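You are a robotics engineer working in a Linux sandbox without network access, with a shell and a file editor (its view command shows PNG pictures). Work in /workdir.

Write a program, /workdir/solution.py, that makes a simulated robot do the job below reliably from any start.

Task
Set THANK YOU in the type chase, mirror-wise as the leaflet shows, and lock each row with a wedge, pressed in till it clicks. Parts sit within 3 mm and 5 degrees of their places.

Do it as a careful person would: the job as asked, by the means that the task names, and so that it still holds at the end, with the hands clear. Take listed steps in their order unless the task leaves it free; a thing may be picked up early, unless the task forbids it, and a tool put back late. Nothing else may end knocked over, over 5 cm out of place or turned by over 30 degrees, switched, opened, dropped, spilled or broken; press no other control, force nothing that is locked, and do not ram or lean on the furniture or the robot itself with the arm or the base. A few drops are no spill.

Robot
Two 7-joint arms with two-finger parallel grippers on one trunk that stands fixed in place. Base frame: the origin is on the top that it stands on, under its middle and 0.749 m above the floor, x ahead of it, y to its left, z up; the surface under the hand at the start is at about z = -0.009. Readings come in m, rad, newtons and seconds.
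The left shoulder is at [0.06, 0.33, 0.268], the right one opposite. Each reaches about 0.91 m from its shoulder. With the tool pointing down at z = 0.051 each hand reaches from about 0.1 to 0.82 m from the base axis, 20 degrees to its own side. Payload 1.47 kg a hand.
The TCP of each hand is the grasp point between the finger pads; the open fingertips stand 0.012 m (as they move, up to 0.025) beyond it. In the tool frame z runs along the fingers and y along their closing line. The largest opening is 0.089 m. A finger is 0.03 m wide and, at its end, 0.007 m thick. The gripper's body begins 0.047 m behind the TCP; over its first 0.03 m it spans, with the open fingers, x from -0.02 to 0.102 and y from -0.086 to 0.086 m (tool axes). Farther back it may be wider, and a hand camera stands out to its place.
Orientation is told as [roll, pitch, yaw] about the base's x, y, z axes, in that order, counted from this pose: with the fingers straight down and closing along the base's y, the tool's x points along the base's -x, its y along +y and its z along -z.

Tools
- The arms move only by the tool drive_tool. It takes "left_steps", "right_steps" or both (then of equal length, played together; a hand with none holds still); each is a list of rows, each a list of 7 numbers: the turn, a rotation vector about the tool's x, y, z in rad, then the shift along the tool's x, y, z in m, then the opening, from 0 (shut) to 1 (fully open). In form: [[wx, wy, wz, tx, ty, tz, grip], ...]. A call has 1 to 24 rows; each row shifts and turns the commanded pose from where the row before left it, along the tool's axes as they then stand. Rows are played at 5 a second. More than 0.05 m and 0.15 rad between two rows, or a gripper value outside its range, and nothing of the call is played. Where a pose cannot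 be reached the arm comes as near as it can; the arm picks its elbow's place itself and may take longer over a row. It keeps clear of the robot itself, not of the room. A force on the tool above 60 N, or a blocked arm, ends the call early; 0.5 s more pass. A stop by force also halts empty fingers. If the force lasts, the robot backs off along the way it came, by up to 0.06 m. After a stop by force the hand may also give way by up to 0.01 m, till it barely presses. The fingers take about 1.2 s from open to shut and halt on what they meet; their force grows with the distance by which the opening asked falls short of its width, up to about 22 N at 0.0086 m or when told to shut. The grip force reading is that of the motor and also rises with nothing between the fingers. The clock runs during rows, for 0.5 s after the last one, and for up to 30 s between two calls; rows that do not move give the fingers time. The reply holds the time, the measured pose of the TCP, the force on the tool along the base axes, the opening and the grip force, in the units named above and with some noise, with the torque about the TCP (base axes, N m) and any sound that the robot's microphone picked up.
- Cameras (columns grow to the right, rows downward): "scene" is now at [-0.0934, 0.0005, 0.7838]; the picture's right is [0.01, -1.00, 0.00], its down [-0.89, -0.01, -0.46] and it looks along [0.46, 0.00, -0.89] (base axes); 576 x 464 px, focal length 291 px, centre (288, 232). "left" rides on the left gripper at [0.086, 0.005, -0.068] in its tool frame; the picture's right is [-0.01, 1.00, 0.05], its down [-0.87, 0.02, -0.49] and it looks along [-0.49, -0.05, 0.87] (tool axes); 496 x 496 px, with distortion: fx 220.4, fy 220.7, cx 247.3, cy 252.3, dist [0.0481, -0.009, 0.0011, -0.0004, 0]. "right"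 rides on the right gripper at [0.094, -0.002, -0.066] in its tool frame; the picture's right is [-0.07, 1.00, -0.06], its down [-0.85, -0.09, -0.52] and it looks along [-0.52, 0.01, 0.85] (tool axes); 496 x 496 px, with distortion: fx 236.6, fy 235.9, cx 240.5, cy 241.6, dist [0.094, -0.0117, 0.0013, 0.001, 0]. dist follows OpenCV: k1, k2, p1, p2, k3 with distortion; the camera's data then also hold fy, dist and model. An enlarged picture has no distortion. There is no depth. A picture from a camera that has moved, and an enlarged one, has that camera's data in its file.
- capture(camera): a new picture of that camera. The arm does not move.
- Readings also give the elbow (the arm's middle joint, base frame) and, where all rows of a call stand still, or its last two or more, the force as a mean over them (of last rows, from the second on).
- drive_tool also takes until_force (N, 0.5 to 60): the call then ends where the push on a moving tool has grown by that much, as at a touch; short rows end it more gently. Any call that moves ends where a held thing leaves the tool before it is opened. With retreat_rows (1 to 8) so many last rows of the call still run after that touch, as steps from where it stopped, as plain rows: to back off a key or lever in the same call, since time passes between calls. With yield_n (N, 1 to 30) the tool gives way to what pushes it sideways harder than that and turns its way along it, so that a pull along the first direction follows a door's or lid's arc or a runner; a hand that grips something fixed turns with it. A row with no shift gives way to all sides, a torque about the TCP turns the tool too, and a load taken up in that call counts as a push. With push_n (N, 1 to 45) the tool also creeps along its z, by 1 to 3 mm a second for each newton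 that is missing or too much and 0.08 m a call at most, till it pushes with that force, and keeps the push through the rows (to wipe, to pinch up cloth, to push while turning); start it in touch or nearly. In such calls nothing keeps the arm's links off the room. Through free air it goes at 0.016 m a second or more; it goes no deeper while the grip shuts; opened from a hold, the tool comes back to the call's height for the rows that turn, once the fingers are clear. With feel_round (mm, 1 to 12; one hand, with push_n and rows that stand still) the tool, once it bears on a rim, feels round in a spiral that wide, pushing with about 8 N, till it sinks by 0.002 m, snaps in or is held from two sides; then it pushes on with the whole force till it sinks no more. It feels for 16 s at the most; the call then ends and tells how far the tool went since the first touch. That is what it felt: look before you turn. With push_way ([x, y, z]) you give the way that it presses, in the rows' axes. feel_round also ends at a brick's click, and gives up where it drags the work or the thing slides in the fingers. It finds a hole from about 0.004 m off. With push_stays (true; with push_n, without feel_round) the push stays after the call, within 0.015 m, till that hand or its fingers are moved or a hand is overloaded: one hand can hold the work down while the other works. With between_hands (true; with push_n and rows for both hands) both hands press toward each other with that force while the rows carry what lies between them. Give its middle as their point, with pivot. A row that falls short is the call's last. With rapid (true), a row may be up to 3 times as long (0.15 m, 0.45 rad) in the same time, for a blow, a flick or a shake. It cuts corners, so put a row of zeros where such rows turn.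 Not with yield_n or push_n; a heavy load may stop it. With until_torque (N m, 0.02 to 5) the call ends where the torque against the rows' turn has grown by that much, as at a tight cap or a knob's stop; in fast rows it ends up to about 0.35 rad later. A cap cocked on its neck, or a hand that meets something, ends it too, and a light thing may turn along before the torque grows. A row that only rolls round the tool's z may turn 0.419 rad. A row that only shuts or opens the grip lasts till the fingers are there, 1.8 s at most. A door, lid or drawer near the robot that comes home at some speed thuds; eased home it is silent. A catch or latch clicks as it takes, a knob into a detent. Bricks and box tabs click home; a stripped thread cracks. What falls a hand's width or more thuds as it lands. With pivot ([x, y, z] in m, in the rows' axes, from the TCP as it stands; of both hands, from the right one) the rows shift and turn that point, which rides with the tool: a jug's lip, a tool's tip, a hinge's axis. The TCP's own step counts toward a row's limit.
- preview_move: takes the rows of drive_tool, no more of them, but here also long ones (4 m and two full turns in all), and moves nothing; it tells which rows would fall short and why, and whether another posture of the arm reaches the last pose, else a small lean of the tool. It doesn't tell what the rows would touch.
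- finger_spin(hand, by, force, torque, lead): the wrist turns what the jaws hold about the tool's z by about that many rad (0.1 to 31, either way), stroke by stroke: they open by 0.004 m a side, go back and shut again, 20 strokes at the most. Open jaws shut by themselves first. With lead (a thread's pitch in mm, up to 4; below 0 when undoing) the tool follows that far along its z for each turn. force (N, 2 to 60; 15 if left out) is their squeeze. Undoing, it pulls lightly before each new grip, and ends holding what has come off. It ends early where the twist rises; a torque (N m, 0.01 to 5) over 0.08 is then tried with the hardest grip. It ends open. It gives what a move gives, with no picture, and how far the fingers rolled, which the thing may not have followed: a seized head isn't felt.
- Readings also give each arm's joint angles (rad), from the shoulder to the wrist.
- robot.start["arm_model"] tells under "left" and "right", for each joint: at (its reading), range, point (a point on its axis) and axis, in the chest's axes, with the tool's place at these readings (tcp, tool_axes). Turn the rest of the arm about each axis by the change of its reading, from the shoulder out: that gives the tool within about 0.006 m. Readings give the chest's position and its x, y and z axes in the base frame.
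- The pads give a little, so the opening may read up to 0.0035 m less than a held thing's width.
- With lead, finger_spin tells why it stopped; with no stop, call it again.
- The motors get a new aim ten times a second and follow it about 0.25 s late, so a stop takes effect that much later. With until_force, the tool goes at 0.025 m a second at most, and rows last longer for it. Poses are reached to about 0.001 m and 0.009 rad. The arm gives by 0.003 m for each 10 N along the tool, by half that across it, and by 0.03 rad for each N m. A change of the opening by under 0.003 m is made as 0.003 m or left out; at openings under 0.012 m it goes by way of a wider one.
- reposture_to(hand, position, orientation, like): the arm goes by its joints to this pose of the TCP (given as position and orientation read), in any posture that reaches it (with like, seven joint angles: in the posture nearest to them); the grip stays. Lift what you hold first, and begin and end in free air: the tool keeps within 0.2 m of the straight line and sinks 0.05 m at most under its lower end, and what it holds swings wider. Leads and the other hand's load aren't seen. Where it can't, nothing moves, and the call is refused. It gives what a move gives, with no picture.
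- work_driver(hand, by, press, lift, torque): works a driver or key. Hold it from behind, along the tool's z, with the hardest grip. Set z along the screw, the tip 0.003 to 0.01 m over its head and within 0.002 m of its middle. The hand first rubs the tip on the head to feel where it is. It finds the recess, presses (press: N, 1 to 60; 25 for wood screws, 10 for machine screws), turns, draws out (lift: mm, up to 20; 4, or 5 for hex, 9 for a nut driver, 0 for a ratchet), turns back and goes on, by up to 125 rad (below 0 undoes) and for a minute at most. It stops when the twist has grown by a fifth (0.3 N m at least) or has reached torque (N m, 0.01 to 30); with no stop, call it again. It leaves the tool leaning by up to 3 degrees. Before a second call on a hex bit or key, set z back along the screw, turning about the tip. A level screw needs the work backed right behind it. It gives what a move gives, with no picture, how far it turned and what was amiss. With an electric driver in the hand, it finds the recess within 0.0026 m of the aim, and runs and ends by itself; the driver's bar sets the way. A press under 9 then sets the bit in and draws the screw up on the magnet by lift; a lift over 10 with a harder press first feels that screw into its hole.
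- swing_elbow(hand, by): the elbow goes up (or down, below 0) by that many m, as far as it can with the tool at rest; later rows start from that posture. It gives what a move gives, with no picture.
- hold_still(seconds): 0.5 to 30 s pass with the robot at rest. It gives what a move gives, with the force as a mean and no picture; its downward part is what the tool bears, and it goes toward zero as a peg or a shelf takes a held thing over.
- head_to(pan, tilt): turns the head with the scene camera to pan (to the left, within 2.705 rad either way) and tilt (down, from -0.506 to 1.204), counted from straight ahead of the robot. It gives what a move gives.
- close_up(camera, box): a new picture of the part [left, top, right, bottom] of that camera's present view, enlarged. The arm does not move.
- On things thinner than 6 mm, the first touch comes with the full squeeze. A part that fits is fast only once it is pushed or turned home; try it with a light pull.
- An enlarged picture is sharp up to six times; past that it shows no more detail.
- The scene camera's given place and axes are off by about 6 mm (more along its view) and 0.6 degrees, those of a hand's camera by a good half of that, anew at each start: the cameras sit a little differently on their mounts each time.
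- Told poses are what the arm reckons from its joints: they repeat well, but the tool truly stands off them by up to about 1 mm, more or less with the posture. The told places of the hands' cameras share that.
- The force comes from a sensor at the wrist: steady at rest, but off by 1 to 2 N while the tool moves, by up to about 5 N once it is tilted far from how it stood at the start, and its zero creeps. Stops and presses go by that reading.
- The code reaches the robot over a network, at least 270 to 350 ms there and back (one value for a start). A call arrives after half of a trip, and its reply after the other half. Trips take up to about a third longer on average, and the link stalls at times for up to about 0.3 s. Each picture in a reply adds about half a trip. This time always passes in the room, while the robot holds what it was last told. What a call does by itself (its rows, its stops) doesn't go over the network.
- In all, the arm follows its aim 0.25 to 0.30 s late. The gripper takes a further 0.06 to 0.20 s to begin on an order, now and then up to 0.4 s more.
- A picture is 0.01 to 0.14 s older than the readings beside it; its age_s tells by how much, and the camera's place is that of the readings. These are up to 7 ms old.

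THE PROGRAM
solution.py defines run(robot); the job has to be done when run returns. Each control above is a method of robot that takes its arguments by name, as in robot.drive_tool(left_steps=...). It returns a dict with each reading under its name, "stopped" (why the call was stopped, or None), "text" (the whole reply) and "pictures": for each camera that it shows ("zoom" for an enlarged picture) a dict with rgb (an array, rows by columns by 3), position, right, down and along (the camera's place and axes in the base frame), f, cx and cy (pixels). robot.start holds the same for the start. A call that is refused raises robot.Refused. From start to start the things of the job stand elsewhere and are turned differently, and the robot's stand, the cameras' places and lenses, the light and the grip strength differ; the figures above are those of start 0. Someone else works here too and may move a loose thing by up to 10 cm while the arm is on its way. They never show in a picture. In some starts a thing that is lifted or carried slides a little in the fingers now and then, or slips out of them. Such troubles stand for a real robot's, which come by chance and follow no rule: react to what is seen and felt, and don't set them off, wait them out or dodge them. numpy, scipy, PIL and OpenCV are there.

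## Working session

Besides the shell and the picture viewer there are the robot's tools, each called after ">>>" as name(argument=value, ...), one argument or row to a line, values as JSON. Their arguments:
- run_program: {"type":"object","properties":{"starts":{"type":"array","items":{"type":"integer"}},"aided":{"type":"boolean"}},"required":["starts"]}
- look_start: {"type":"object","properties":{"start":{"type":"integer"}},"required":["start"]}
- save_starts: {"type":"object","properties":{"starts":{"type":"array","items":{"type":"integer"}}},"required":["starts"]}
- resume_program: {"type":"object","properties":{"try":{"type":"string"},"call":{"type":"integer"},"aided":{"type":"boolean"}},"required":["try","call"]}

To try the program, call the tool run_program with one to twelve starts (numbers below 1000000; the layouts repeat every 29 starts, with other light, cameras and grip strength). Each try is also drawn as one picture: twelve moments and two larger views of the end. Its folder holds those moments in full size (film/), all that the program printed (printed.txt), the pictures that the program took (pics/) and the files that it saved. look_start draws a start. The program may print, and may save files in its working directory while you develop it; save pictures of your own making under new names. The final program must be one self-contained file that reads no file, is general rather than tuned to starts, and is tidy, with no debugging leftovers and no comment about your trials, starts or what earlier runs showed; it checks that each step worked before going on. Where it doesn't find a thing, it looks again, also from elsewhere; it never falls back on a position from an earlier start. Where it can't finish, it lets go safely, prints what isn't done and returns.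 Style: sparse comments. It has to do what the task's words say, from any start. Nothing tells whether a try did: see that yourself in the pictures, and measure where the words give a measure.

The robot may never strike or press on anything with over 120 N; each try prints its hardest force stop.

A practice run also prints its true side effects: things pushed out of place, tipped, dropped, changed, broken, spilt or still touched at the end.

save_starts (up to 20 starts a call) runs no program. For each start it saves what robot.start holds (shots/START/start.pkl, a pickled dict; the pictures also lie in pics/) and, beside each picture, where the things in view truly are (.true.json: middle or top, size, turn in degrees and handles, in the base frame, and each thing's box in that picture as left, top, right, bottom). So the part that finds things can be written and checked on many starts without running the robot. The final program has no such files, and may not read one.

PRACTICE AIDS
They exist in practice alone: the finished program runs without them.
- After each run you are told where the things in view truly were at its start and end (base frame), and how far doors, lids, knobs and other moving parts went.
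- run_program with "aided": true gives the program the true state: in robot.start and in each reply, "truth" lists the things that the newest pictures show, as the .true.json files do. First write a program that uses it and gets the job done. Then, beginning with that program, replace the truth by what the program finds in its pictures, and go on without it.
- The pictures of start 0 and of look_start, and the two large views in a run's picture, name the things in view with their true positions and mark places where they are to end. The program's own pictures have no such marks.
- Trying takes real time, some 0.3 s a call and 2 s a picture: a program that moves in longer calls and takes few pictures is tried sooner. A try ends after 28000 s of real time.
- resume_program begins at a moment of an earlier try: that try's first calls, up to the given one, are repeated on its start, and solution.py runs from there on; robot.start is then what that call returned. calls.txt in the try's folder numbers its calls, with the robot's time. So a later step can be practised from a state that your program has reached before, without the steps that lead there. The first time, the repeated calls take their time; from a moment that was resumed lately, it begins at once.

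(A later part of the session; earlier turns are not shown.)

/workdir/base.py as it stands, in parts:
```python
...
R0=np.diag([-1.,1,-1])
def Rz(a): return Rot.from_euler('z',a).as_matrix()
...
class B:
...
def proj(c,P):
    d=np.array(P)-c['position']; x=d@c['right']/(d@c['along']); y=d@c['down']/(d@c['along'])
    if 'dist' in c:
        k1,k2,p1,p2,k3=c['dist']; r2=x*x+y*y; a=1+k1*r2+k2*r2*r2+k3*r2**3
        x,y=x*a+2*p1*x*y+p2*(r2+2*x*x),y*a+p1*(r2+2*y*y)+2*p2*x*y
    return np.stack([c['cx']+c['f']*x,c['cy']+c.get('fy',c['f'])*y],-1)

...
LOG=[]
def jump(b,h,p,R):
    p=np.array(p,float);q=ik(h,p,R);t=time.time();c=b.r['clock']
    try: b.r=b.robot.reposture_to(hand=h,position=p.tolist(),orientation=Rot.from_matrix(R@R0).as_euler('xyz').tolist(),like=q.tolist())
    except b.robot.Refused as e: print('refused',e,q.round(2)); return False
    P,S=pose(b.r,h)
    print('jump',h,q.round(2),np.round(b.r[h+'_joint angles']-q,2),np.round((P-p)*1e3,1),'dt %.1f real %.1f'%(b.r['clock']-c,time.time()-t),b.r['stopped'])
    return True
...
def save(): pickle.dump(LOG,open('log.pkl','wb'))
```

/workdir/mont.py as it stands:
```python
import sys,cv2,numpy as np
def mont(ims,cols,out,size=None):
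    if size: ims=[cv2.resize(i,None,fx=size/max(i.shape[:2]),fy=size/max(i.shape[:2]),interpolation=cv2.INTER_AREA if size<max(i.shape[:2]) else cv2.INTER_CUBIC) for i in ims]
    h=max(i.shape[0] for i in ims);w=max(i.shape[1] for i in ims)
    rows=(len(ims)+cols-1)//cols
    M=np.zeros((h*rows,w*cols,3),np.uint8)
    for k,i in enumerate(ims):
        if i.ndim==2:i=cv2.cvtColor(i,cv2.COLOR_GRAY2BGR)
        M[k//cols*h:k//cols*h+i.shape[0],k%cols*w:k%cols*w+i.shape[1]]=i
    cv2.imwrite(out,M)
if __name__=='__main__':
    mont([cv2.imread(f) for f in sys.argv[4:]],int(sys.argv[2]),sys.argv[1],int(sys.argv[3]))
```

```bash
cd /workdir && ls runs/006_start0; head -32 runs/006_start0/printed.txt | cut -c1-200; python3 - <<'E'
import pickle,cv2
from mont import mont
L=pickle.load(open('runs/006_start0/log.pkl','rb'))
mont([l['pic']['rgb'][...,::-1] for l in L if l['tag'] in('fing',)]+[L[1]['pic']['rgb'][...,::-1]],4,'/tmp/m.png')
mont([l['pic']['rgb'][...,::-1] for l in L if len(l['tag'])==1][::2],4,'/tmp/m2.png')
E
```

```text
calls.txt
film
film.png
log.pkl
pics
printed.txt
solution.py
jump left [-0.11 -0.71  0.    2.36 -0.    1.5  -2.65] [ 0.04 -0.   -0.03 -0.   -0.02  0.    0.02] [-0.6  1.1 -0.2] dt 2.0 real 1.4 None
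jump right [-0.   -0.72  0.    2.36  0.    1.5  -2.54] [-0.02 -0.    0.01  0.    0.01 -0.   -0.01] [ 0.1 -0.1 -0.6] dt 2.8 real 1.9 None
clock: 4.8
left_position: [0.3297, 0.3601, 0.3298]
left_orientation: [0.0, -0.002, 0.599]
left_force: [0.0, -0.3, 0.0]
left_moment: [0.05, 0.0, -0.01]
left_grip_width: 0.0888
left_grip_force: 0.1
left_joint angles: [-0.068, -0.716, -0.028, 2.356, -0.019, 1.497, -2.63]
left_elbow: [-0.0922, 0.321, 0.524]
right_position: [0.3301, -0.3301, 0.3294]
right_orientation: [0.002, 0.0, -0.599]
right_force: [0.3, -0.2, 0.2]
right_moment: [0.03, 0.04, 0.0]
right_grip_width: 0.0888
right_grip_force: 0.2
right_joint angles: [-0.017, -0.719, 0.01, 2.36, 0.009, 1.499, -2.553]
right_elbow: [-0.093, -0.3271, 0.5228]
chest position: [-0.0, 0.0001, 0.2682]
chest axes: [[1.0, 0.0, 0.0], [0.0, 1.0, 0.0], [0.0, 0.0, 1.0]]
head pan, tilt: [0.007, 1.087]
jump right [ 0.81 -0.22  0.    2.62  0.    0.74 -2.34] [-0.01 -0.    0.01 -0.    0.    0.01 -0.  ] [-0.6 -0.4  0. ] dt 2.0 real 1.4 None
jump right [ 0.93 -0.21  0.    2.61 -0.    0.74  2.5 ] [-0.05 -0.    0.06 -0.    0.01  0.   -0.01] [-0.4 -0.3 -0.4] dt 7.0 real 4.5 None
jump right [ 0.94 -0.37  0.    2.75  0.    0.76  0.94] [-0.01 -0.    0.02  0.    0.01 -0.   -0.  ] [-0.5  0.2 -0.2] dt 3.3 real 2.0 None
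jump right [ 0.81 -0.38  0.    2.76 -0.    0.76 -0.76] [ 0.  0. -0. -0.  0.  0. -0.] [ 0.2 -0.2  0. ] dt 3.5 real 2.0 None
jump right [ 0.59  0.2   0.    2.19  0.26  1.14 -2.71] [ 0.03 -0.   -0.03  0.    0.01 -0.   -0.01] [-0.  -0.2 -0.2] dt 3.8 real 2.2 None
jump right [ 1.29 -0.45  0.    2.95 -0.73  0.66  1.88] [ 0.02  0.   -0.03 -0.   -0.01  0.01  0.01] [ 0.5 -0.4 -0.6] dt 6.7 real 4.1 None
jump right [ 0.26  0.33  0.    1.99 -0.43  1.16  2.43] [ 0.02  0.   -0.02 -0.    0.01  0.   -0.01] [ 0.1 -0.2 -0. ] dt 2.9 real 1.8 None
jump right [-0.02  0.05  0.    2.31 -0.    0.78 -2.12] [-0.12 -0.    0.12  0.   -0.01 -0.    0.01] [ 0.  -0.1  0.1] dt 6.7 real 4.2 None
jump right [ 0.47 -0.08  0.    2.5  -0.37  1.11  2.62] [-0.09  0.    0.09 -0.    0.01 -0.   -0.01] [ 0.1 -0.  -0.5] dt 6.9 real 4.2 None
jump right [ 0.09 -0.51  0.    2.85 -0.    0.81 -2.  ] [ 0.03 -0.   -0.03 -0.   -0.02  0.    0.02] [0.1 0.2 0.1] dt 6.7 real 4.2 None
```

View /tmp/m.png

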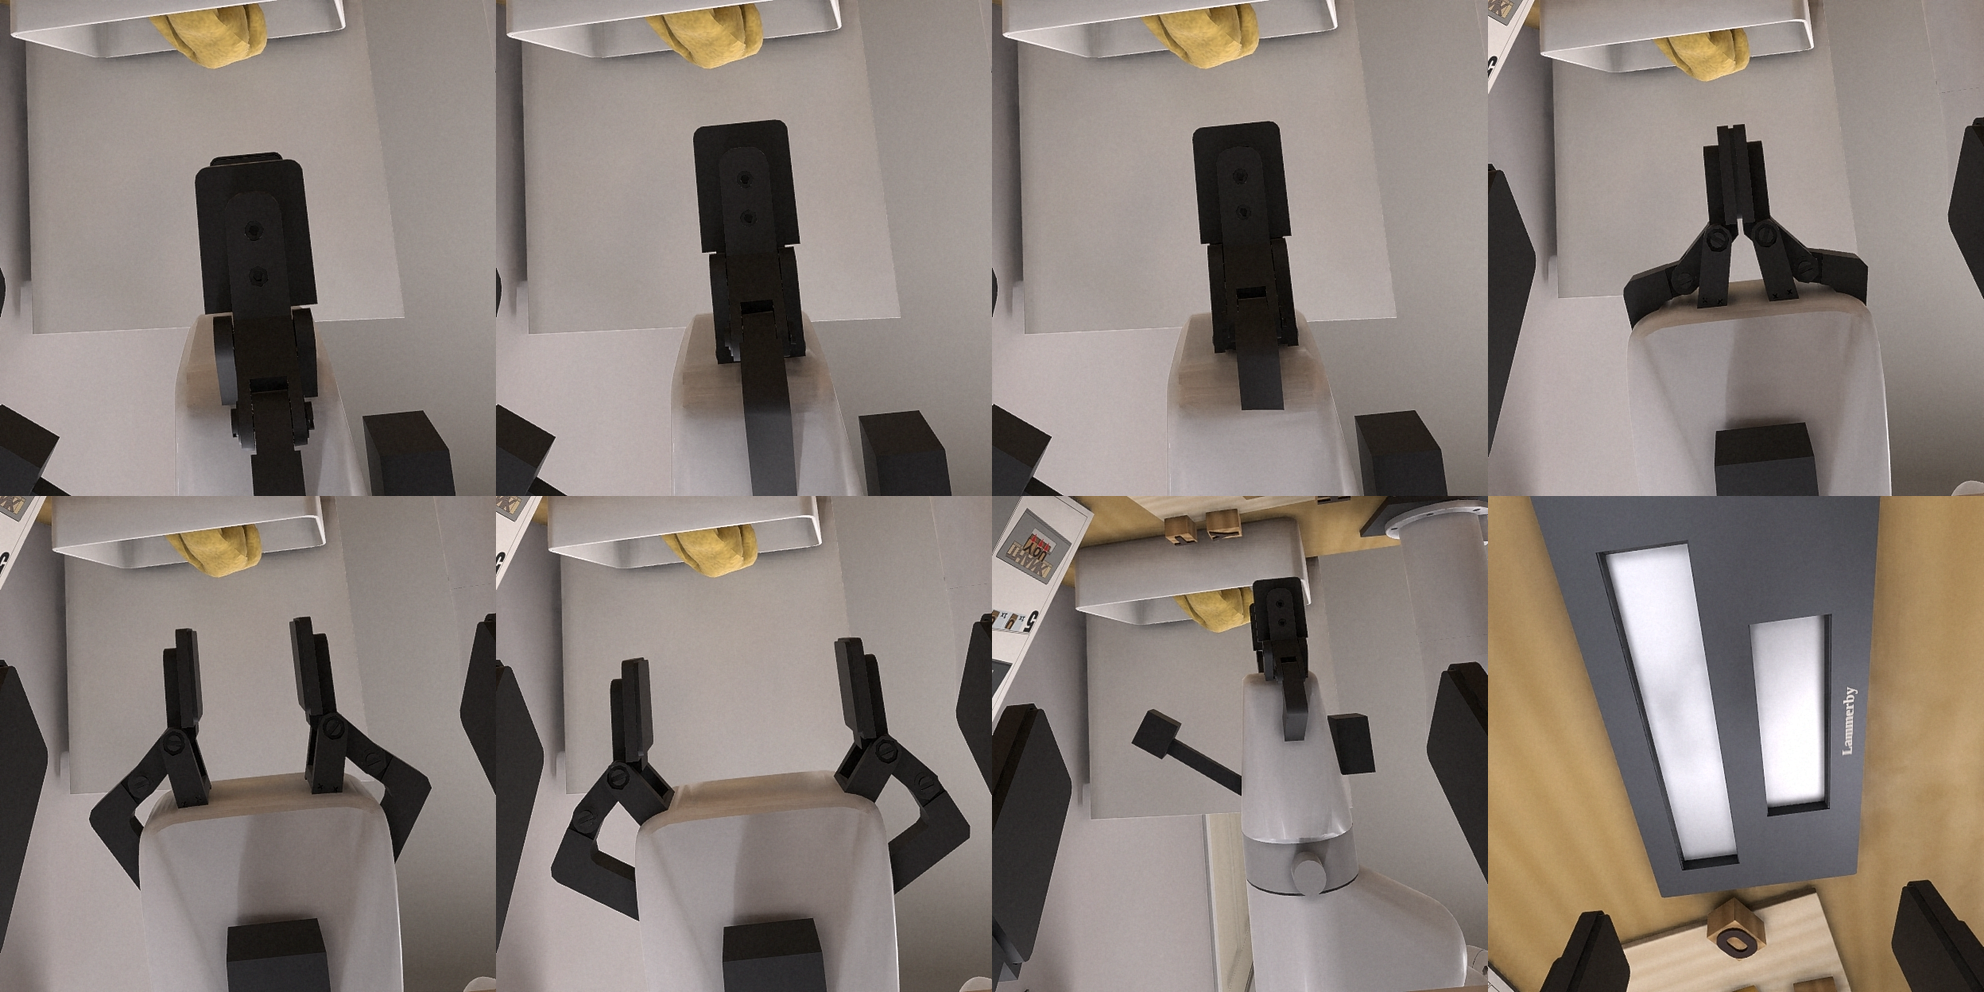

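View /tmp/m2.png

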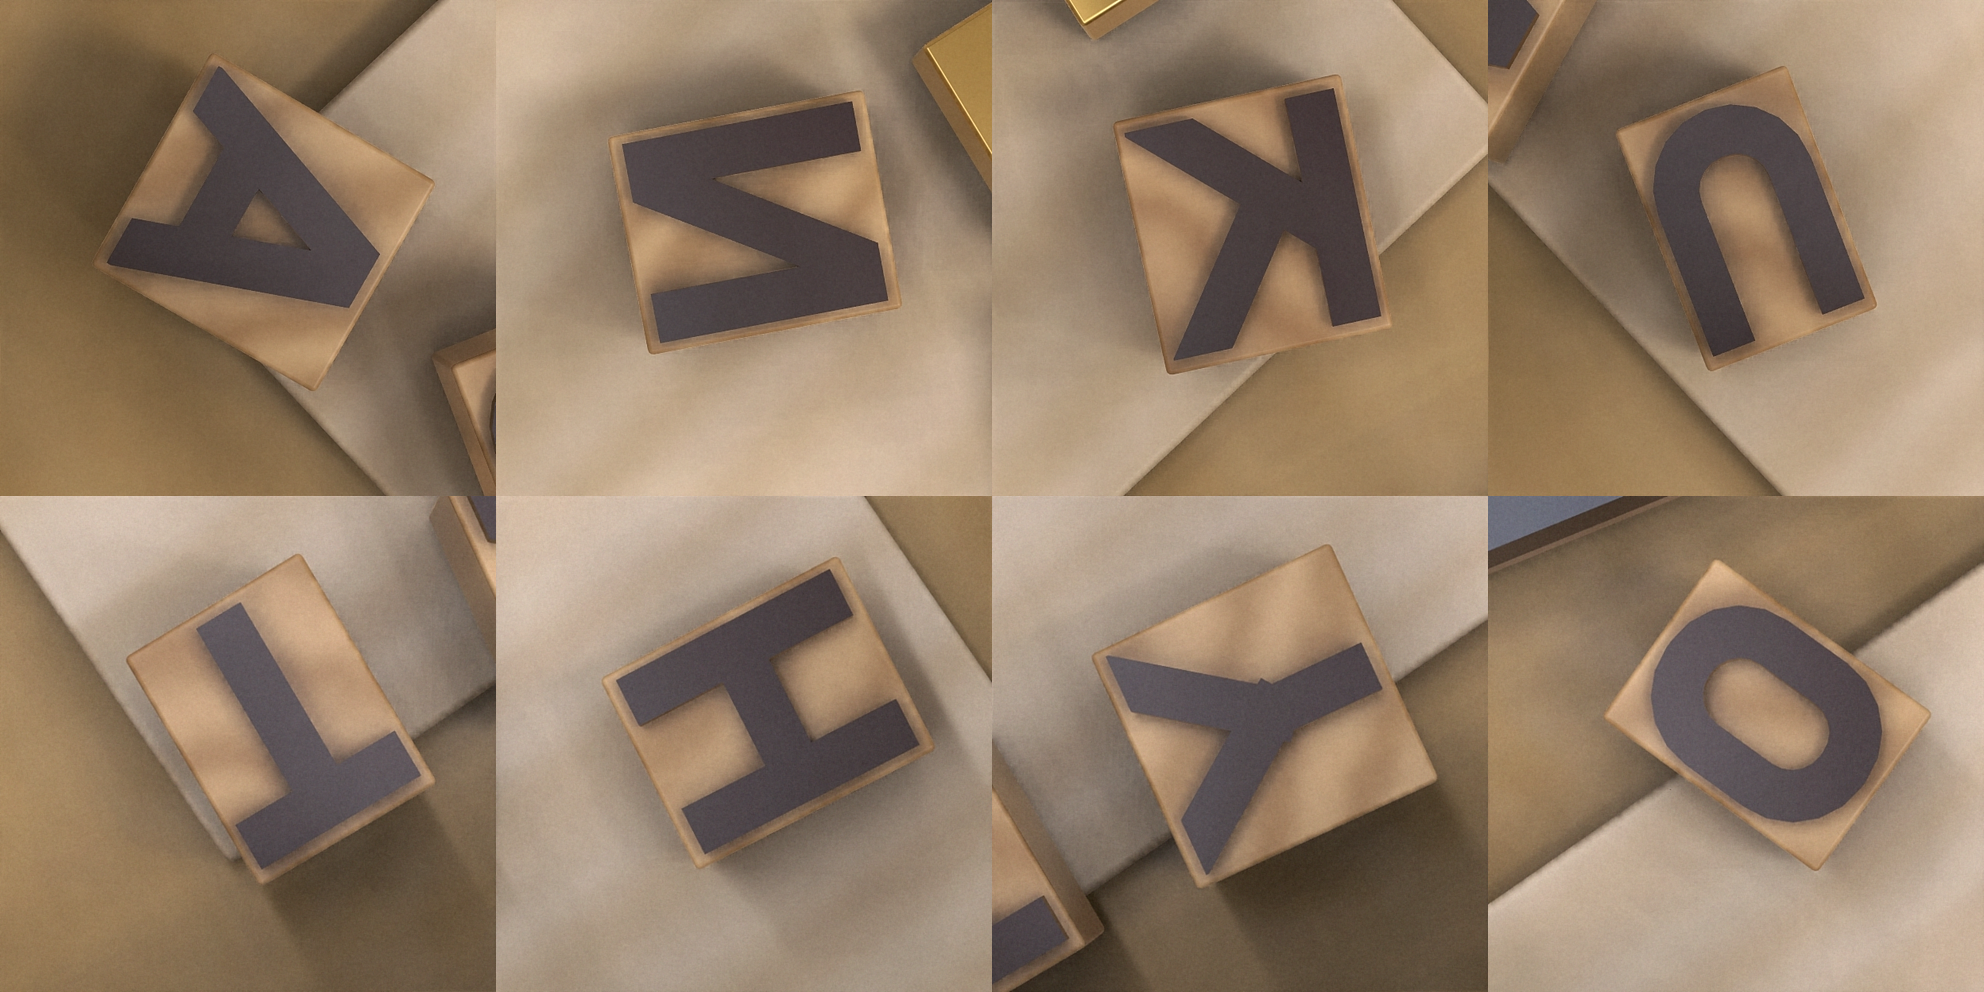

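```bash
cd /workdir; cat base.py > solution.py; cat >> solution.py <<'E'
def run(robot):
    import io,contextlib
    b=B(robot)
    with contextlib.redirect_stdout(io.StringIO()):
        jump(b,'left',[.33,.36,.33],Rz(np.pi/2)@R0);jump(b,'right',[.33,-.33,.33],Rz(-np.pi/2)@R0)
    b.r=r=robot.head_to(pan=0,tilt=1.05)
    if 'scene' not in r['pictures']: r=robot.capture(camera='scene')
    else: print('head_to has picture')
    c=r['pictures']['scene']
    LOG.append(dict(tag='scene',cam='scene',pic=c,truth=r.get('truth')))
    u=proj(c,[[x,y,0] for x in(.04,.6) for y in(-.5,.42)]);lo=u.min(0);hi=u.max(0);st=(hi-lo)/[3,2]
    for j in range(2):
        for i in range(3):
            a=lo+st*[i,j]
            r=robot.close_up(camera='scene',box=[int(a[0]),int(a[1]),int(a[0])+int(st[0])+3,int(a[1])+int(st[1])+3])
            LOG.append(dict(tag='tile',cam='scene',pic=r['pictures']['zoom'],truth=r.get('truth')))
    save()
E
```

```text
(no output)
```

>>> run_program(
  starts=[1,3,4,5,10,12],
  aided=true,
)

```text
start 1: the program ran to its end; ended at 13 s after 10 calls; force stops 0; side effects: none; picture: runs/007_start1/film.png
truly, at the start (base frame, m): type chase middle [0.255, 0.046, 0.0], turned 133.0 degrees; letter t block middle [0.212, -0.078, 0.008], turned -121.0 degrees; letter h block middle [0.236, 0.28, 0.012], turned -29.0 degrees; letter a block middle [0.219, -0.26, 0.012], turned -141.0 degrees; letter n block middle [0.181, 0.273, 0.012], turned -1.0 degrees; letter k block middle [0.32, -0.105, 0.009], turned -30.0 degrees; letter y block middle [0.393, 0.253, 0.012], turned -146.0 degrees; letter o block middle [0.1, -0.208, 0.012], turned 158.0 degrees; letter u block middle [0.297, 0.355, 0.012], turned -103.0 degrees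; locking wedge middle [0.257, 0.194, -0.001], turned -104.0 degrees; locking wedge middle [0.161, -0.277, -0.001], turned 75.0 degrees; type leaflet middle [0.516, 0.039, 0.125], turned -99.0 degrees; yellow star t-shirt middle [0.444, 0.502, 0.028], its own corners (two of the hem, then the upper outer ends) [[0.434, 0.424, -0.002], [0.439, 0.496, -0.002], [0.55, 0.532, -0.003], [0.358, 0.463, -0.003]], the middle of its top edge [0.482, 0.58, 0.001], 20% lying open; shirt basket middle [0.453, 0.498, 0.037], turned -11.0 degrees; left type board middle [0.294, 0.287, -0.004], turned -104.0 degrees; right type board middle [0.212, -0.185, -0.004], turned -101.0 degrees
truly, at the end (base frame, m): type chase middle [0.255, 0.046, 0.0], turned 133.0 degrees; letter t block middle [0.212, -0.078, 0.008], turned -121.0 degrees; letter h block middle [0.236, 0.28, 0.012], turned -29.0 degrees; letter a block middle [0.219, -0.26, 0.012], turned -141.0 degrees; letter n block middle [0.181, 0.273, 0.012], turned -1.0 degrees; letter k block middle [0.32, -0.105, 0.009], turned -30.0 degrees; letter y block middle [0.393, 0.253, 0.012], turned -146.0 degrees; letter o block middle [0.1, -0.208, 0.012], turned 158.0 degrees; letter u block middle [0.297, 0.355, 0.012], turned -103.0 degrees; locking wedge middle [0.257, 0.194, -0.001], turned -104.0 degrees; locking wedge middle [0.161, -0.277, -0.001], turned 75.0 degrees; left type board middle [0.294, 0.287, -0.004], turned -104.0 degrees; yellow star t-shirt middle [0.444, 0.502, 0.028], its own corners (two of the hem, then the upper outer ends) [[0.434, 0.424, -0.002], [0.439, 0.496, -0.002], [0.55, 0.532, -0.003], [0.358, 0.463, -0.003]], the middle of its top edge [0.482, 0.58, 0.001], 20% lying open; shirt basket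 middle [0.453, 0.498, 0.037], turned -11.0 degrees; right type board middle [0.212, -0.185, -0.004], turned -101.0 degrees; type leaflet middle [0.516, 0.039, 0.125], turned -99.0 degrees

start 3: the program ran to its end; ended at 10 s after 10 calls; force stops 0; side effects: none; picture: runs/007_start3/film.png
truly, at the start (base frame, m): type chase middle [0.249, -0.043, 0.006], turned -11.0 degrees; letter t block middle [0.242, -0.198, 0.018], turned -103.0 degrees; letter h block middle [0.324, -0.297, 0.018], turned 40.0 degrees; letter a block middle [0.482, 0.231, 0.018], turned -20.0 degrees; letter n block middle [0.376, 0.236, 0.018], turned -26.0 degrees; letter k block middle [0.246, -0.325, 0.018], turned 127.0 degrees; letter y block middle [0.489, 0.146, 0.015], turned 157.0 degrees; letter o block middle [0.406, 0.099, 0.018], turned 1.0 degrees; letter u block middle [0.342, -0.388, 0.018], turned -135.0 degrees; locking wedge middle [0.296, 0.143, 0.014], turned -107.0 degrees; locking wedge middle [0.328, -0.213, 0.014], turned -106.0 degrees; type leaflet middle [0.562, -0.162, 0.131], turned -100.0 degrees; left type board middle [0.378, 0.199, 0.002], turned -108.0 degrees; right type board middle [0.265, -0.273, 0.002], turned -106.0 degrees
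truly, at the end (base frame, m): type chase middle [0.249, -0.043, 0.006], turned -11.0 degrees; letter t block middle [0.242, -0.198, 0.018], turned -103.0 degrees; letter h block middle [0.324, -0.297, 0.018], turned 40.0 degrees; letter a block middle [0.482, 0.231, 0.018], turned -20.0 degrees; letter n block middle [0.376, 0.236, 0.018], turned -26.0 degrees; letter k block middle [0.246, -0.325, 0.018], turned 127.0 degrees; letter y block middle [0.489, 0.146, 0.015], turned 157.0 degrees; letter o block middle [0.406, 0.099, 0.018], turned 1.0 degrees; letter u block middle [0.342, -0.388, 0.018], turned -135.0 degrees; locking wedge middle [0.296, 0.143, 0.014], turned -107.0 degrees; locking wedge middle [0.328, -0.213, 0.014], turned -106.0 degrees; right type board middle [0.265, -0.273, 0.002], turned -106.0 degrees; yellow star t-shirt middle [0.522, 0.397, 0.034], its own corners (two of the hem, then the upper outer ends) [[0.509, 0.319, 0.004], [0.517, 0.391, 0.004], [0.629, 0.423, 0.003], [0.435, 0.361, 0.003]], the middle of its top edge [0.563, 0.474, 0.007], 21% lying open; left type board middle [0.378, 0.199, 0.002], turned -108.0 degrees; shirt basket middle [0.531, 0.392, 0.039], turned -13.0 degrees; type leaflet middle [0.562, -0.162, 0.131], turned -100.0 degrees

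start 4: the program ran to its end; ended at 10 s after 10 calls; force stops 0; side effects: none; picture: runs/007_start4/film.png
truly, at the start (base frame, m): type chase middle [0.289, -0.031, 0.003], turned -95.0 degrees; letter t block middle [0.334, 0.17, 0.014], turned -116.0 degrees; letter h block middle [0.281, -0.297, 0.014], turned -138.0 degrees; letter a block middle [0.213, -0.247, 0.014], turned 98.0 degrees; letter n block middle [0.358, 0.105, 0.011], turned -36.0 degrees; letter k block middle [0.365, -0.175, 0.012], turned 51.0 degrees; letter y block middle [0.272, 0.135, 0.011], turned -141.0 degrees; letter o block middle [0.329, -0.253, 0.014], turned -75.0 degrees; letter u block middle [0.214, 0.156, 0.006], turned -132.0 degrees; locking wedge middle [0.292, 0.265, 0.009], turned 113.0 degrees; locking wedge middle [0.332, -0.361, 0.006], turned -75.0 degrees; type leaflet middle [0.544, -0.084, 0.127], turned -101.0 degrees; left type board middle [0.356, 0.21, -0.002], turned -108.0 degrees; right type board middle [0.265, -0.249, -0.002], turned -101.0 degrees; yellow star t-shirt middle [0.478, 0.434, 0.03], its own corners (two of the hem, then the upper outer ends) [[0.469, 0.356, 0.0], [0.473, 0.428, 0.0], [0.583, 0.467, -0.001], [0.393, 0.393, -0.001]], the middle of its top edge [0.514, 0.513, 0.003], 21% lying open; shirt basket middle [0.486, 0.43, 0.035], turned -10.0 degrees
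truly, at the end (base frame, m): type chase middle [0.289, -0.031, 0.003], turned -95.0 degrees; letter t block middle [0.334, 0.17, 0.014], turned -116.0 degrees; letter h block middle [0.281, -0.297, 0.014], turned -138.0 degrees; letter a block middle [0.213, -0.247, 0.014], turned 98.0 degrees; letter n block middle [0.358, 0.105, 0.011], turned -36.0 degrees; letter k block middle [0.365, -0.175, 0.012], turned 51.0 degrees; letter y block middle [0.272, 0.135, 0.011], turned -141.0 degrees; letter o block middle [0.329, -0.253, 0.014], turned -75.0 degrees; letter u block middle [0.214, 0.156, 0.006], turned -132.0 degrees; locking wedge middle [0.292, 0.265, 0.009], turned 113.0 degrees; locking wedge middle [0.332, -0.361, 0.006], turned -75.0 degrees; yellow star t-shirt middle [0.478, 0.434, 0.03], its own corners (two of the hem, then the upper outer ends) [[0.469, 0.356, 0.0], [0.473, 0.428, 0.0], [0.583, 0.467, -0.001], [0.393, 0.393, -0.001]], the middle of its top edge [0.514, 0.513, 0.003], 21% lying open; right type board middle [0.265, -0.249, -0.002], turned -101.0 degrees; shirt basket middle [0.486, 0.43, 0.035], turned -10.0 degrees; left type board middle [0.356, 0.21, -0.002], turned -108.0 degrees; type leaflet middle [0.544, -0.084, 0.127], turned -101.0 degrees

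start 5: the program ran to its end; ended at 10 s after 10 calls; force stops 0; side effects: none; picture: runs/007_start5/film.png
truly, at the start (base frame, m): type chase middle [0.373, -0.052, 0.002], turned -159.0 degrees; letter t block middle [0.271, -0.178, 0.007], turned 98.0 degrees; letter h block middle [0.35, -0.21, 0.013], turned 155.0 degrees; letter a block middle [0.486, -0.156, 0.006], turned 10.0 degrees; letter n block middle [0.384, 0.227, 0.013], turned 33.0 degrees; letter k block middle [0.254, 0.193, 0.013], turned 53.0 degrees; letter y block middle [0.4, 0.12, 0.013], turned 107.0 degrees; letter o block middle [0.375, -0.371, 0.013], turned -106.0 degrees; letter u block middle [0.264, 0.085, 0.013], turned 107.0 degrees; locking wedge middle [0.264, 0.268, 0.009], turned 87.0 degrees; locking wedge middle [0.285, -0.274, 0.009], turned -113.0 degrees; left type board middle [0.308, 0.176, -0.002], turned -84.0 degrees; type leaflet middle [0.592, 0.001, 0.127], turned -79.0 degrees; yellow star t-shirt middle [0.346, 0.442, 0.03], its own corners (two of the hem, then the upper outer ends) [[0.366, 0.365, 0.0], [0.344, 0.434, 0.0], [0.433, 0.509, -0.001], [0.282, 0.373, -0.001]], the middle of its top edge [0.353, 0.529, 0.003], 20% lying open; shirt basket middle [0.356, 0.441, 0.04], turned 11.0 degrees; right type board middle [0.385, -0.287, -0.002], turned -86.0 degrees
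truly, at the end (base frame, m): type chase middle [0.373, -0.052, 0.002], turned -159.0 degrees; letter t block middle [0.271, -0.178, 0.007], turned 98.0 degrees; letter h block middle [0.35, -0.21, 0.013], turned 155.0 degrees; letter a block middle [0.486, -0.156, 0.006], turned 10.0 degrees; letter n block middle [0.384, 0.227, 0.013], turned 33.0 degrees; letter k block middle [0.254, 0.193, 0.013], turned 53.0 degrees; letter y block middle [0.4, 0.12, 0.013], turned 107.0 degrees; letter o block middle [0.375, -0.371, 0.013], turned -106.0 degrees; letter u block middle [0.264, 0.085, 0.013], turned 107.0 degrees; locking wedge middle [0.264, 0.268, 0.009], turned 87.0 degrees; locking wedge middle [0.285, -0.274, 0.009], turned -113.0 degrees; yellow star t-shirt middle [0.346, 0.442, 0.03], its own corners (two of the hem, then the upper outer ends) [[0.366, 0.365, 0.0], [0.344, 0.434, 0.0], [0.433, 0.509, -0.001], [0.282, 0.373, -0.001]], the middle of its top edge [0.353, 0.529, 0.003], 20% lying open; shirt basket middle [0.356, 0.441, 0.04], turned 11.0 degrees; right type board middle [0.385, -0.287, -0.002], turned -86.0 degrees; left type board middle [0.308, 0.176, -0.002], turned -84.0 degrees

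start 10: the program ran to its end; ended at 10 s after 10 calls; force stops 0; side effects: none; picture: runs/007_start10/film.png
truly, at the start (base frame, m): type chase middle [0.232, -0.001, 0.007], turned -94.0 degrees; letter t block middle [0.178, -0.157, 0.018], turned -14.0 degrees; letter h block middle [0.33, -0.261, 0.018], turned 172.0 degrees; letter a block middle [0.211, -0.267, 0.018], turned 59.0 degrees; letter n block middle [0.423, 0.273, 0.018], turned -76.0 degrees; letter k block middle [0.391, 0.169, 0.018], turned 20.0 degrees; letter y block middle [0.165, -0.261, 0.018], turned 76.0 degrees; letter o block middle [0.281, 0.232, 0.018], turned 55.0 degrees; letter u block middle [0.272, -0.284, 0.018], turned -107.0 degrees; locking wedge middle [0.262, 0.288, 0.014], turned 145.0 degrees; locking wedge middle [0.333, 0.29, 0.014], turned 94.0 degrees; type leaflet middle [0.528, -0.011, 0.131], turned -97.0 degrees; right type board middle [0.25, -0.237, 0.003], turned -98.0 degrees; left type board middle [0.314, 0.222, 0.003], turned -102.0 degrees
truly, at the end (base frame, m): type chase middle [0.232, -0.001, 0.007], turned -94.0 degrees; letter t block middle [0.178, -0.157, 0.018], turned -14.0 degrees; letter h block middle [0.33, -0.261, 0.018], turned 172.0 degrees; letter a block middle [0.211, -0.267, 0.018], turned 59.0 degrees; letter n block middle [0.423, 0.273, 0.018], turned -76.0 degrees; letter k block middle [0.391, 0.169, 0.018], turned 20.0 degrees; letter y block middle [0.165, -0.261, 0.018], turned 76.0 degrees; letter o block middle [0.281, 0.232, 0.018], turned 55.0 degrees; letter u block middle [0.272, -0.284, 0.018], turned -107.0 degrees; locking wedge middle [0.262, 0.288, 0.014], turned 145.0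 degrees; locking wedge middle [0.333, 0.29, 0.014], turned 94.0 degrees; yellow star t-shirt middle [0.437, 0.451, 0.034], its own corners (two of the hem, then the upper outer ends) [[0.43, 0.372, 0.004], [0.432, 0.445, 0.004], [0.541, 0.486, 0.004], [0.353, 0.407, 0.004]], the middle of its top edge [0.471, 0.531, 0.008], 20% lying open; shirt basket middle [0.445, 0.447, 0.04], turned -8.0 degrees; right type board middle [0.25, -0.237, 0.003], turned -98.0 degrees; left type board middle [0.314, 0.222, 0.003], turned -102.0 degrees; type leaflet middle [0.528, -0.011, 0.131], turned -97.0 degrees

start 12: the program ran to its end; ended at 14 s after 10 calls; force stops 0; side effects: none; picture: runs/007_start12/film.png
truly, at the start (base frame, m): type chase middle [0.297, -0.124, 0.008], turned 116.0 degrees; letter t block middle [0.387, -0.359, 0.02], turned -103.0 degrees; letter h block middle [0.349, 0.167, 0.02], turned -70.0 degrees; letter a block middle [0.447, 0.082, 0.02], turned 4.0 degrees; letter n block middle [0.377, 0.055, 0.02], turned -138.0 degrees; letter k block middle [0.366, -0.442, 0.02], turned 168.0 degrees; letter y block middle [0.201, -0.366, 0.02], turned 147.0 degrees; letter o block middle [0.273, 0.055, 0.02], turned -67.0 degrees; letter u block middle [0.274, -0.411, 0.02], turned 32.0 degrees; locking wedge middle [0.484, -0.016, 0.013], turned -19.0 degrees; locking wedge middle [0.203, -0.295, 0.015], turned 47.0 degrees; type leaflet middle [0.611, -0.13, 0.132], turned -104.0 degrees; left type board middle [0.389, 0.104, 0.004], turned -107.0 degrees; right type board middle [0.291, -0.367, 0.004], turned -112.0 degrees
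truly, at the end (base frame, m): type chase middle [0.297, -0.124, 0.008], turned 116.0 degrees; letter t block middle [0.387, -0.359, 0.02], turned -103.0 degrees; letter h block middle [0.349, 0.167, 0.02], turned -70.0 degrees; letter a block middle [0.447, 0.082, 0.02], turned 4.0 degrees; letter n block middle [0.377, 0.055, 0.02], turned -138.0 degrees; letter k block middle [0.366, -0.442, 0.02], turned 168.0 degrees; letter y block middle [0.201, -0.366, 0.02], turned 147.0 degrees; letter o block middle [0.273, 0.055, 0.02], turned -67.0 degrees; letter u block middle [0.274, -0.411, 0.02], turned 32.0 degrees; locking wedge middle [0.484, -0.016, 0.013], turned -19.0 degrees; locking wedge middle [0.203, -0.295, 0.015], turned 47.0 degrees; right type board middle [0.291, -0.367, 0.004], turned -112.0 degrees; yellow star t-shirt middle [0.53, 0.32, 0.036], its own corners (two of the hem, then the upper outer ends) [[0.518, 0.241, 0.006], [0.525, 0.314, 0.005], [0.636, 0.347, 0.005], [0.443, 0.282, 0.005]], the middle of its top edge [0.57, 0.397, 0.009], 20% lying open; shirt basket middle [0.538, 0.315, 0.046], turned -12.0 degrees; left type board middle [0.389, 0.104, 0.004], turned -107.0 degrees; type leaflet middle [0.611, -0.13, 0.132], turned -104.0 degrees
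```

```bash
cd /workdir
cat > /tmp/rect.py <<'E'
import pickle,cv2,numpy as np,glob,sys
sys.path.insert(0,'/workdir')
from mont import mont
from base import proj
ims=[]
for f in sorted(glob.glob('runs/007_start*/log.pkl')):
    L=pickle.load(open(f,'rb'))
    X,Y=np.meshgrid(np.arange(.62,.02,-.001),np.arange(.44,-.52,-.001),indexing='ij')
    P=np.stack([X,Y,0*X+.01],-1);out=np.zeros(X.shape+(3,),np.uint8)
    for l in L:
        c=l['pic'];u=(proj(c,P)-.5).astype(np.float32);H,W=c['rgb'].shape[:2]
        m=(u[...,0]>=0)&(u[...,1]>=0)&(u[...,0]<=W-1)&(u[...,1]<=H-1)
        out[m]=cv2.remap(c['rgb'],u[...,0],u[...,1],cv2.INTER_LINEAR)[m]
    print(f,[l['pic']['f'] for l in L][:3])
    ims.append(out[...,::-1])
mont(ims,2,'/tmp/m.png')
E
python3 /tmp/rect.py
```

```text
runs/007_start1/log.pkl [270.0, 1376.3, 1376.3]
runs/007_start10/log.pkl [293.8, 1375.8, 1375.8]
runs/007_start12/log.pkl [219.1, 1357.0, 1357.0]
runs/007_start3/log.pkl [215.5, 1364.1, 1364.1]
runs/007_start4/log.pkl [227.6, 1365.5, 1365.5]
runs/007_start5/log.pkl [255.0, 1372.9, 1372.9]
```

View /tmp/m.png

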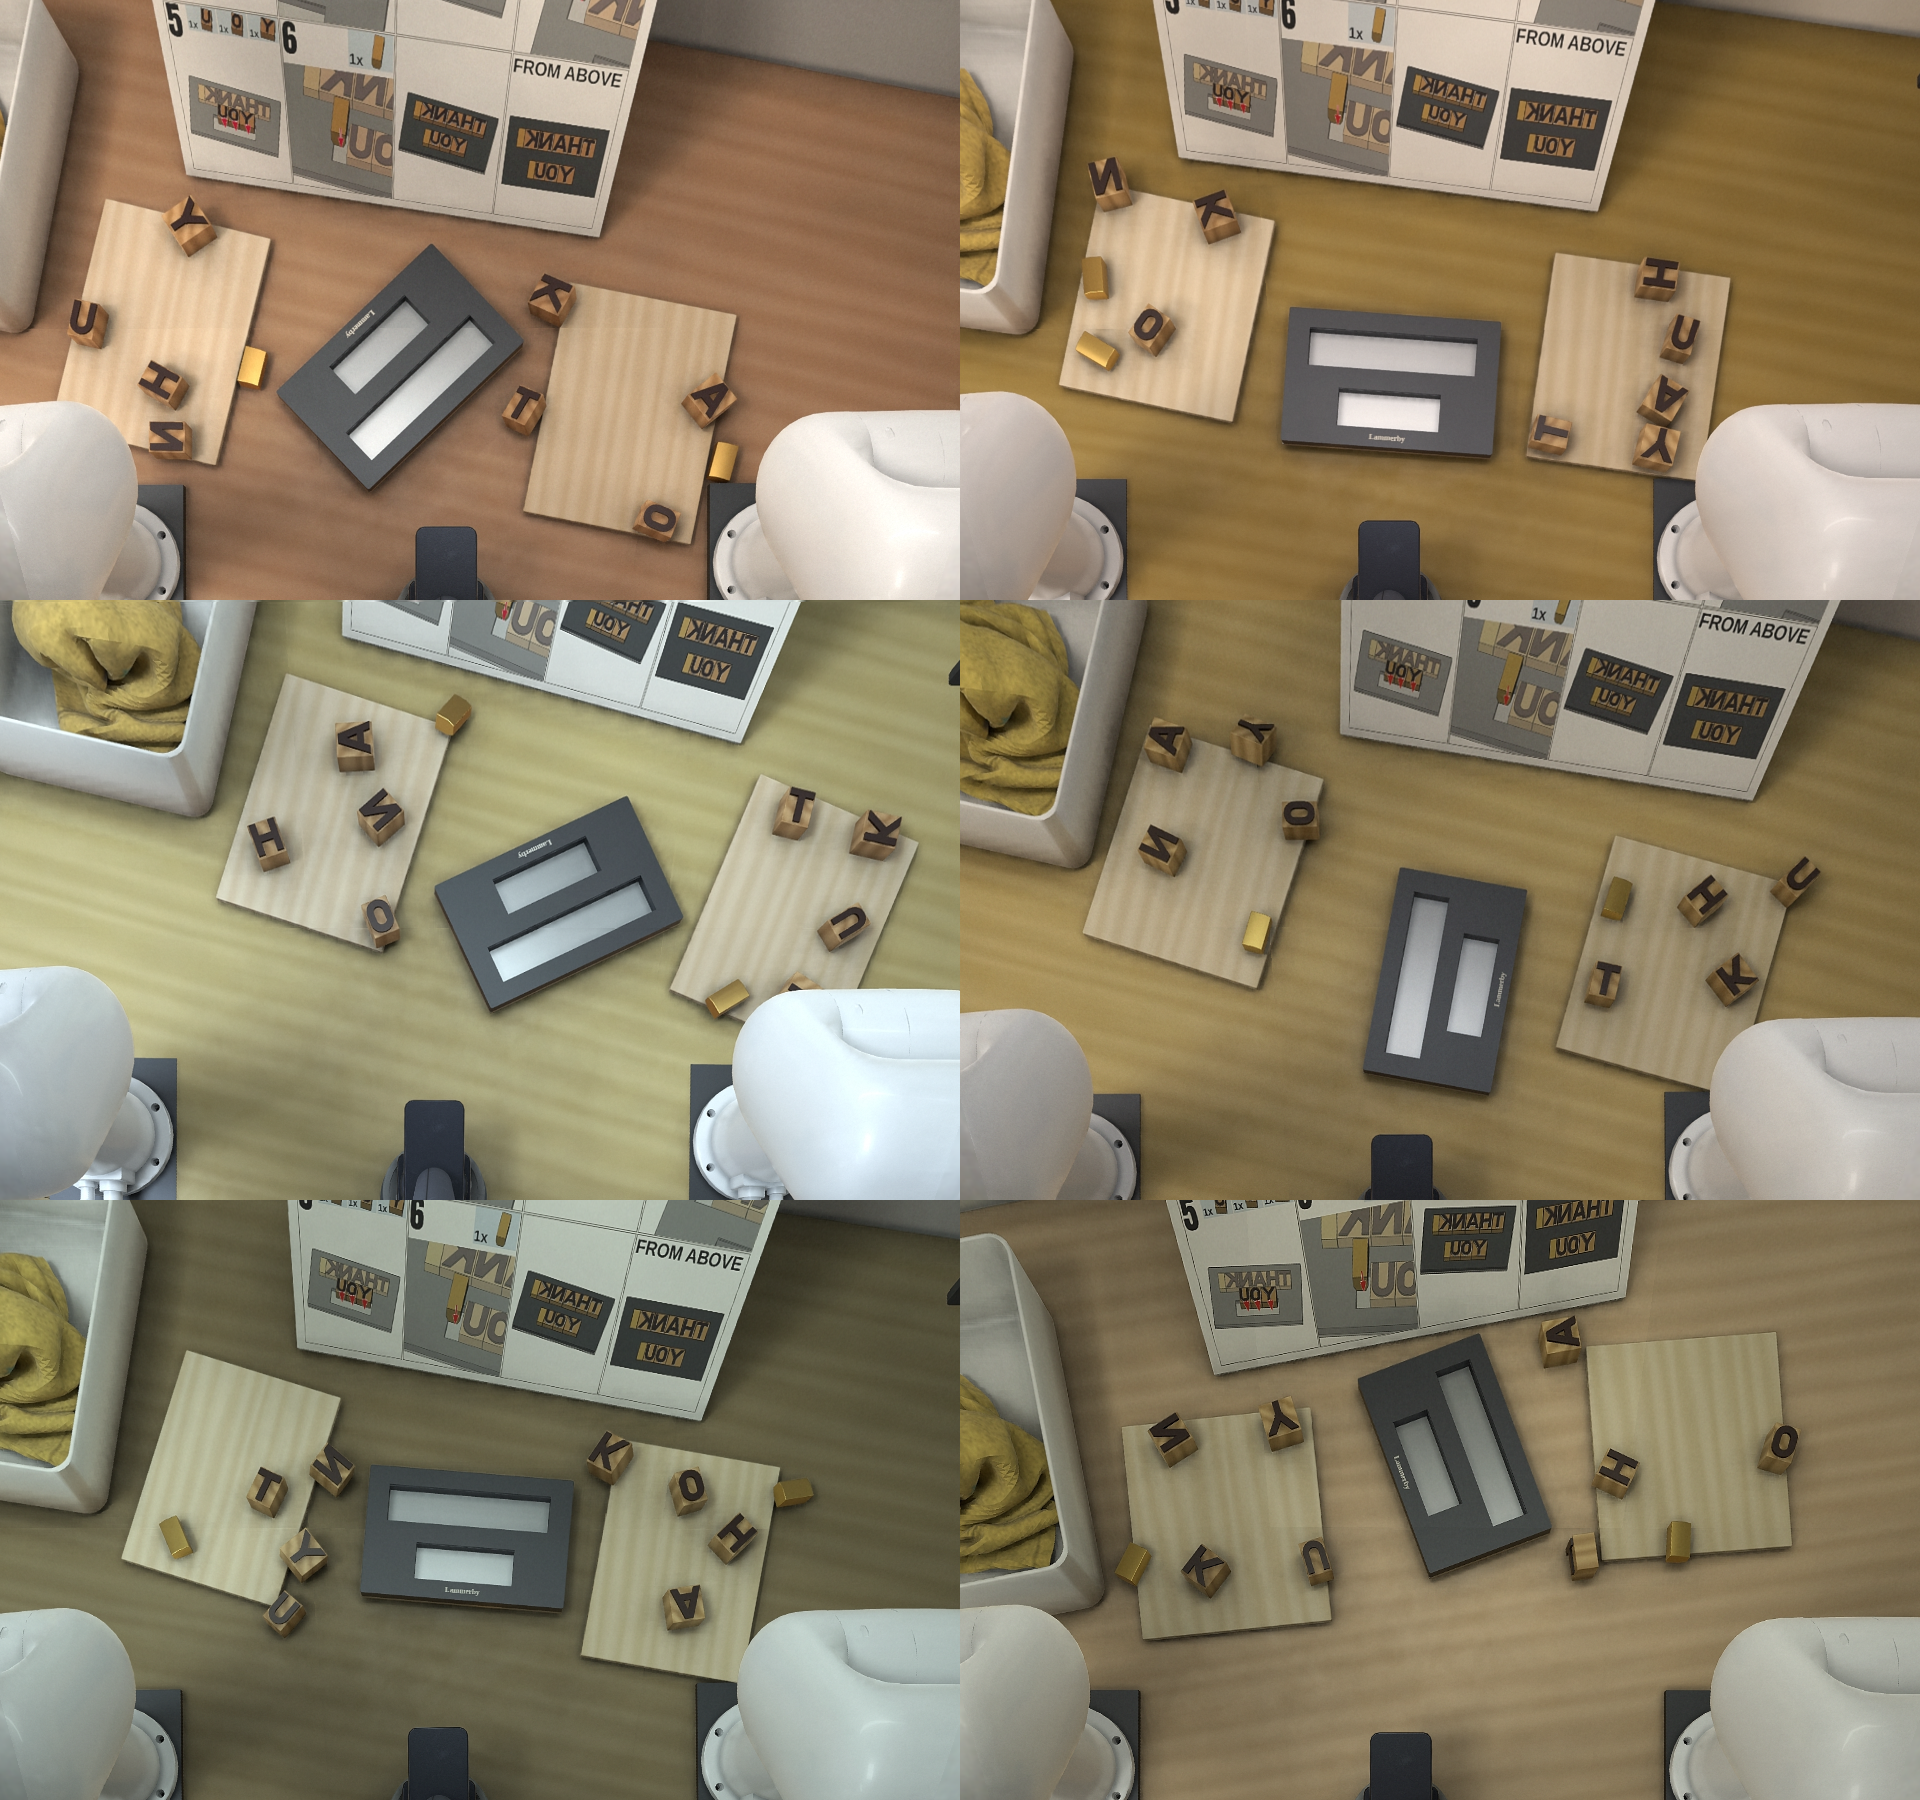

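```bash
cd /workdir && cat > /tmp/a.py <<'E'
import pickle,cv2,numpy as np,glob,sys
sys.path.insert(0,'/workdir')
from mont import mont
from base import proj,Rz
L=pickle.load(open('runs/006_start0/log.pkl','rb'))
ims=[]
for l in (L[4],L[1]):
    c=l['pic'];s=.211/.204
    Y,X=np.meshgrid(np.arange(75,-75,-.25),np.arange(-112,112,.25),indexing='ij')
    P=np.stack([X,Y,0*X],-1)*s/1000@Rz(np.radians(-88)).T+[.273,-.077,.0075]
    u=(proj(c,P)-.5).astype(np.float32)
    ims.append(cv2.remap(c['rgb'],u[...,0],u[...,1],cv2.INTER_CUBIC)[...,::-1])
z=cv2.imread('runs/004_start0/pics/023_zoom.png')
ims.append(np.clip(cv2.resize(z[150:350,100:398],None,fx=3,fy=3,interpolation=cv2.INTER_CUBIC).astype(float)**.6*10,0,255).astype(np.uint8))
z=L[1]['pic']['rgb'][...,::-1]
ims.append(np.clip(cv2.resize(z[30:130,90:239],None,fx=6,fy=6,interpolation=cv2.INTER_CUBIC).astype(float)**.6*10,0,255).astype(np.uint8))
mont(ims,2,'/tmp/m.png')
E
python3 /tmp/a.py
```

```text
(no output)
```

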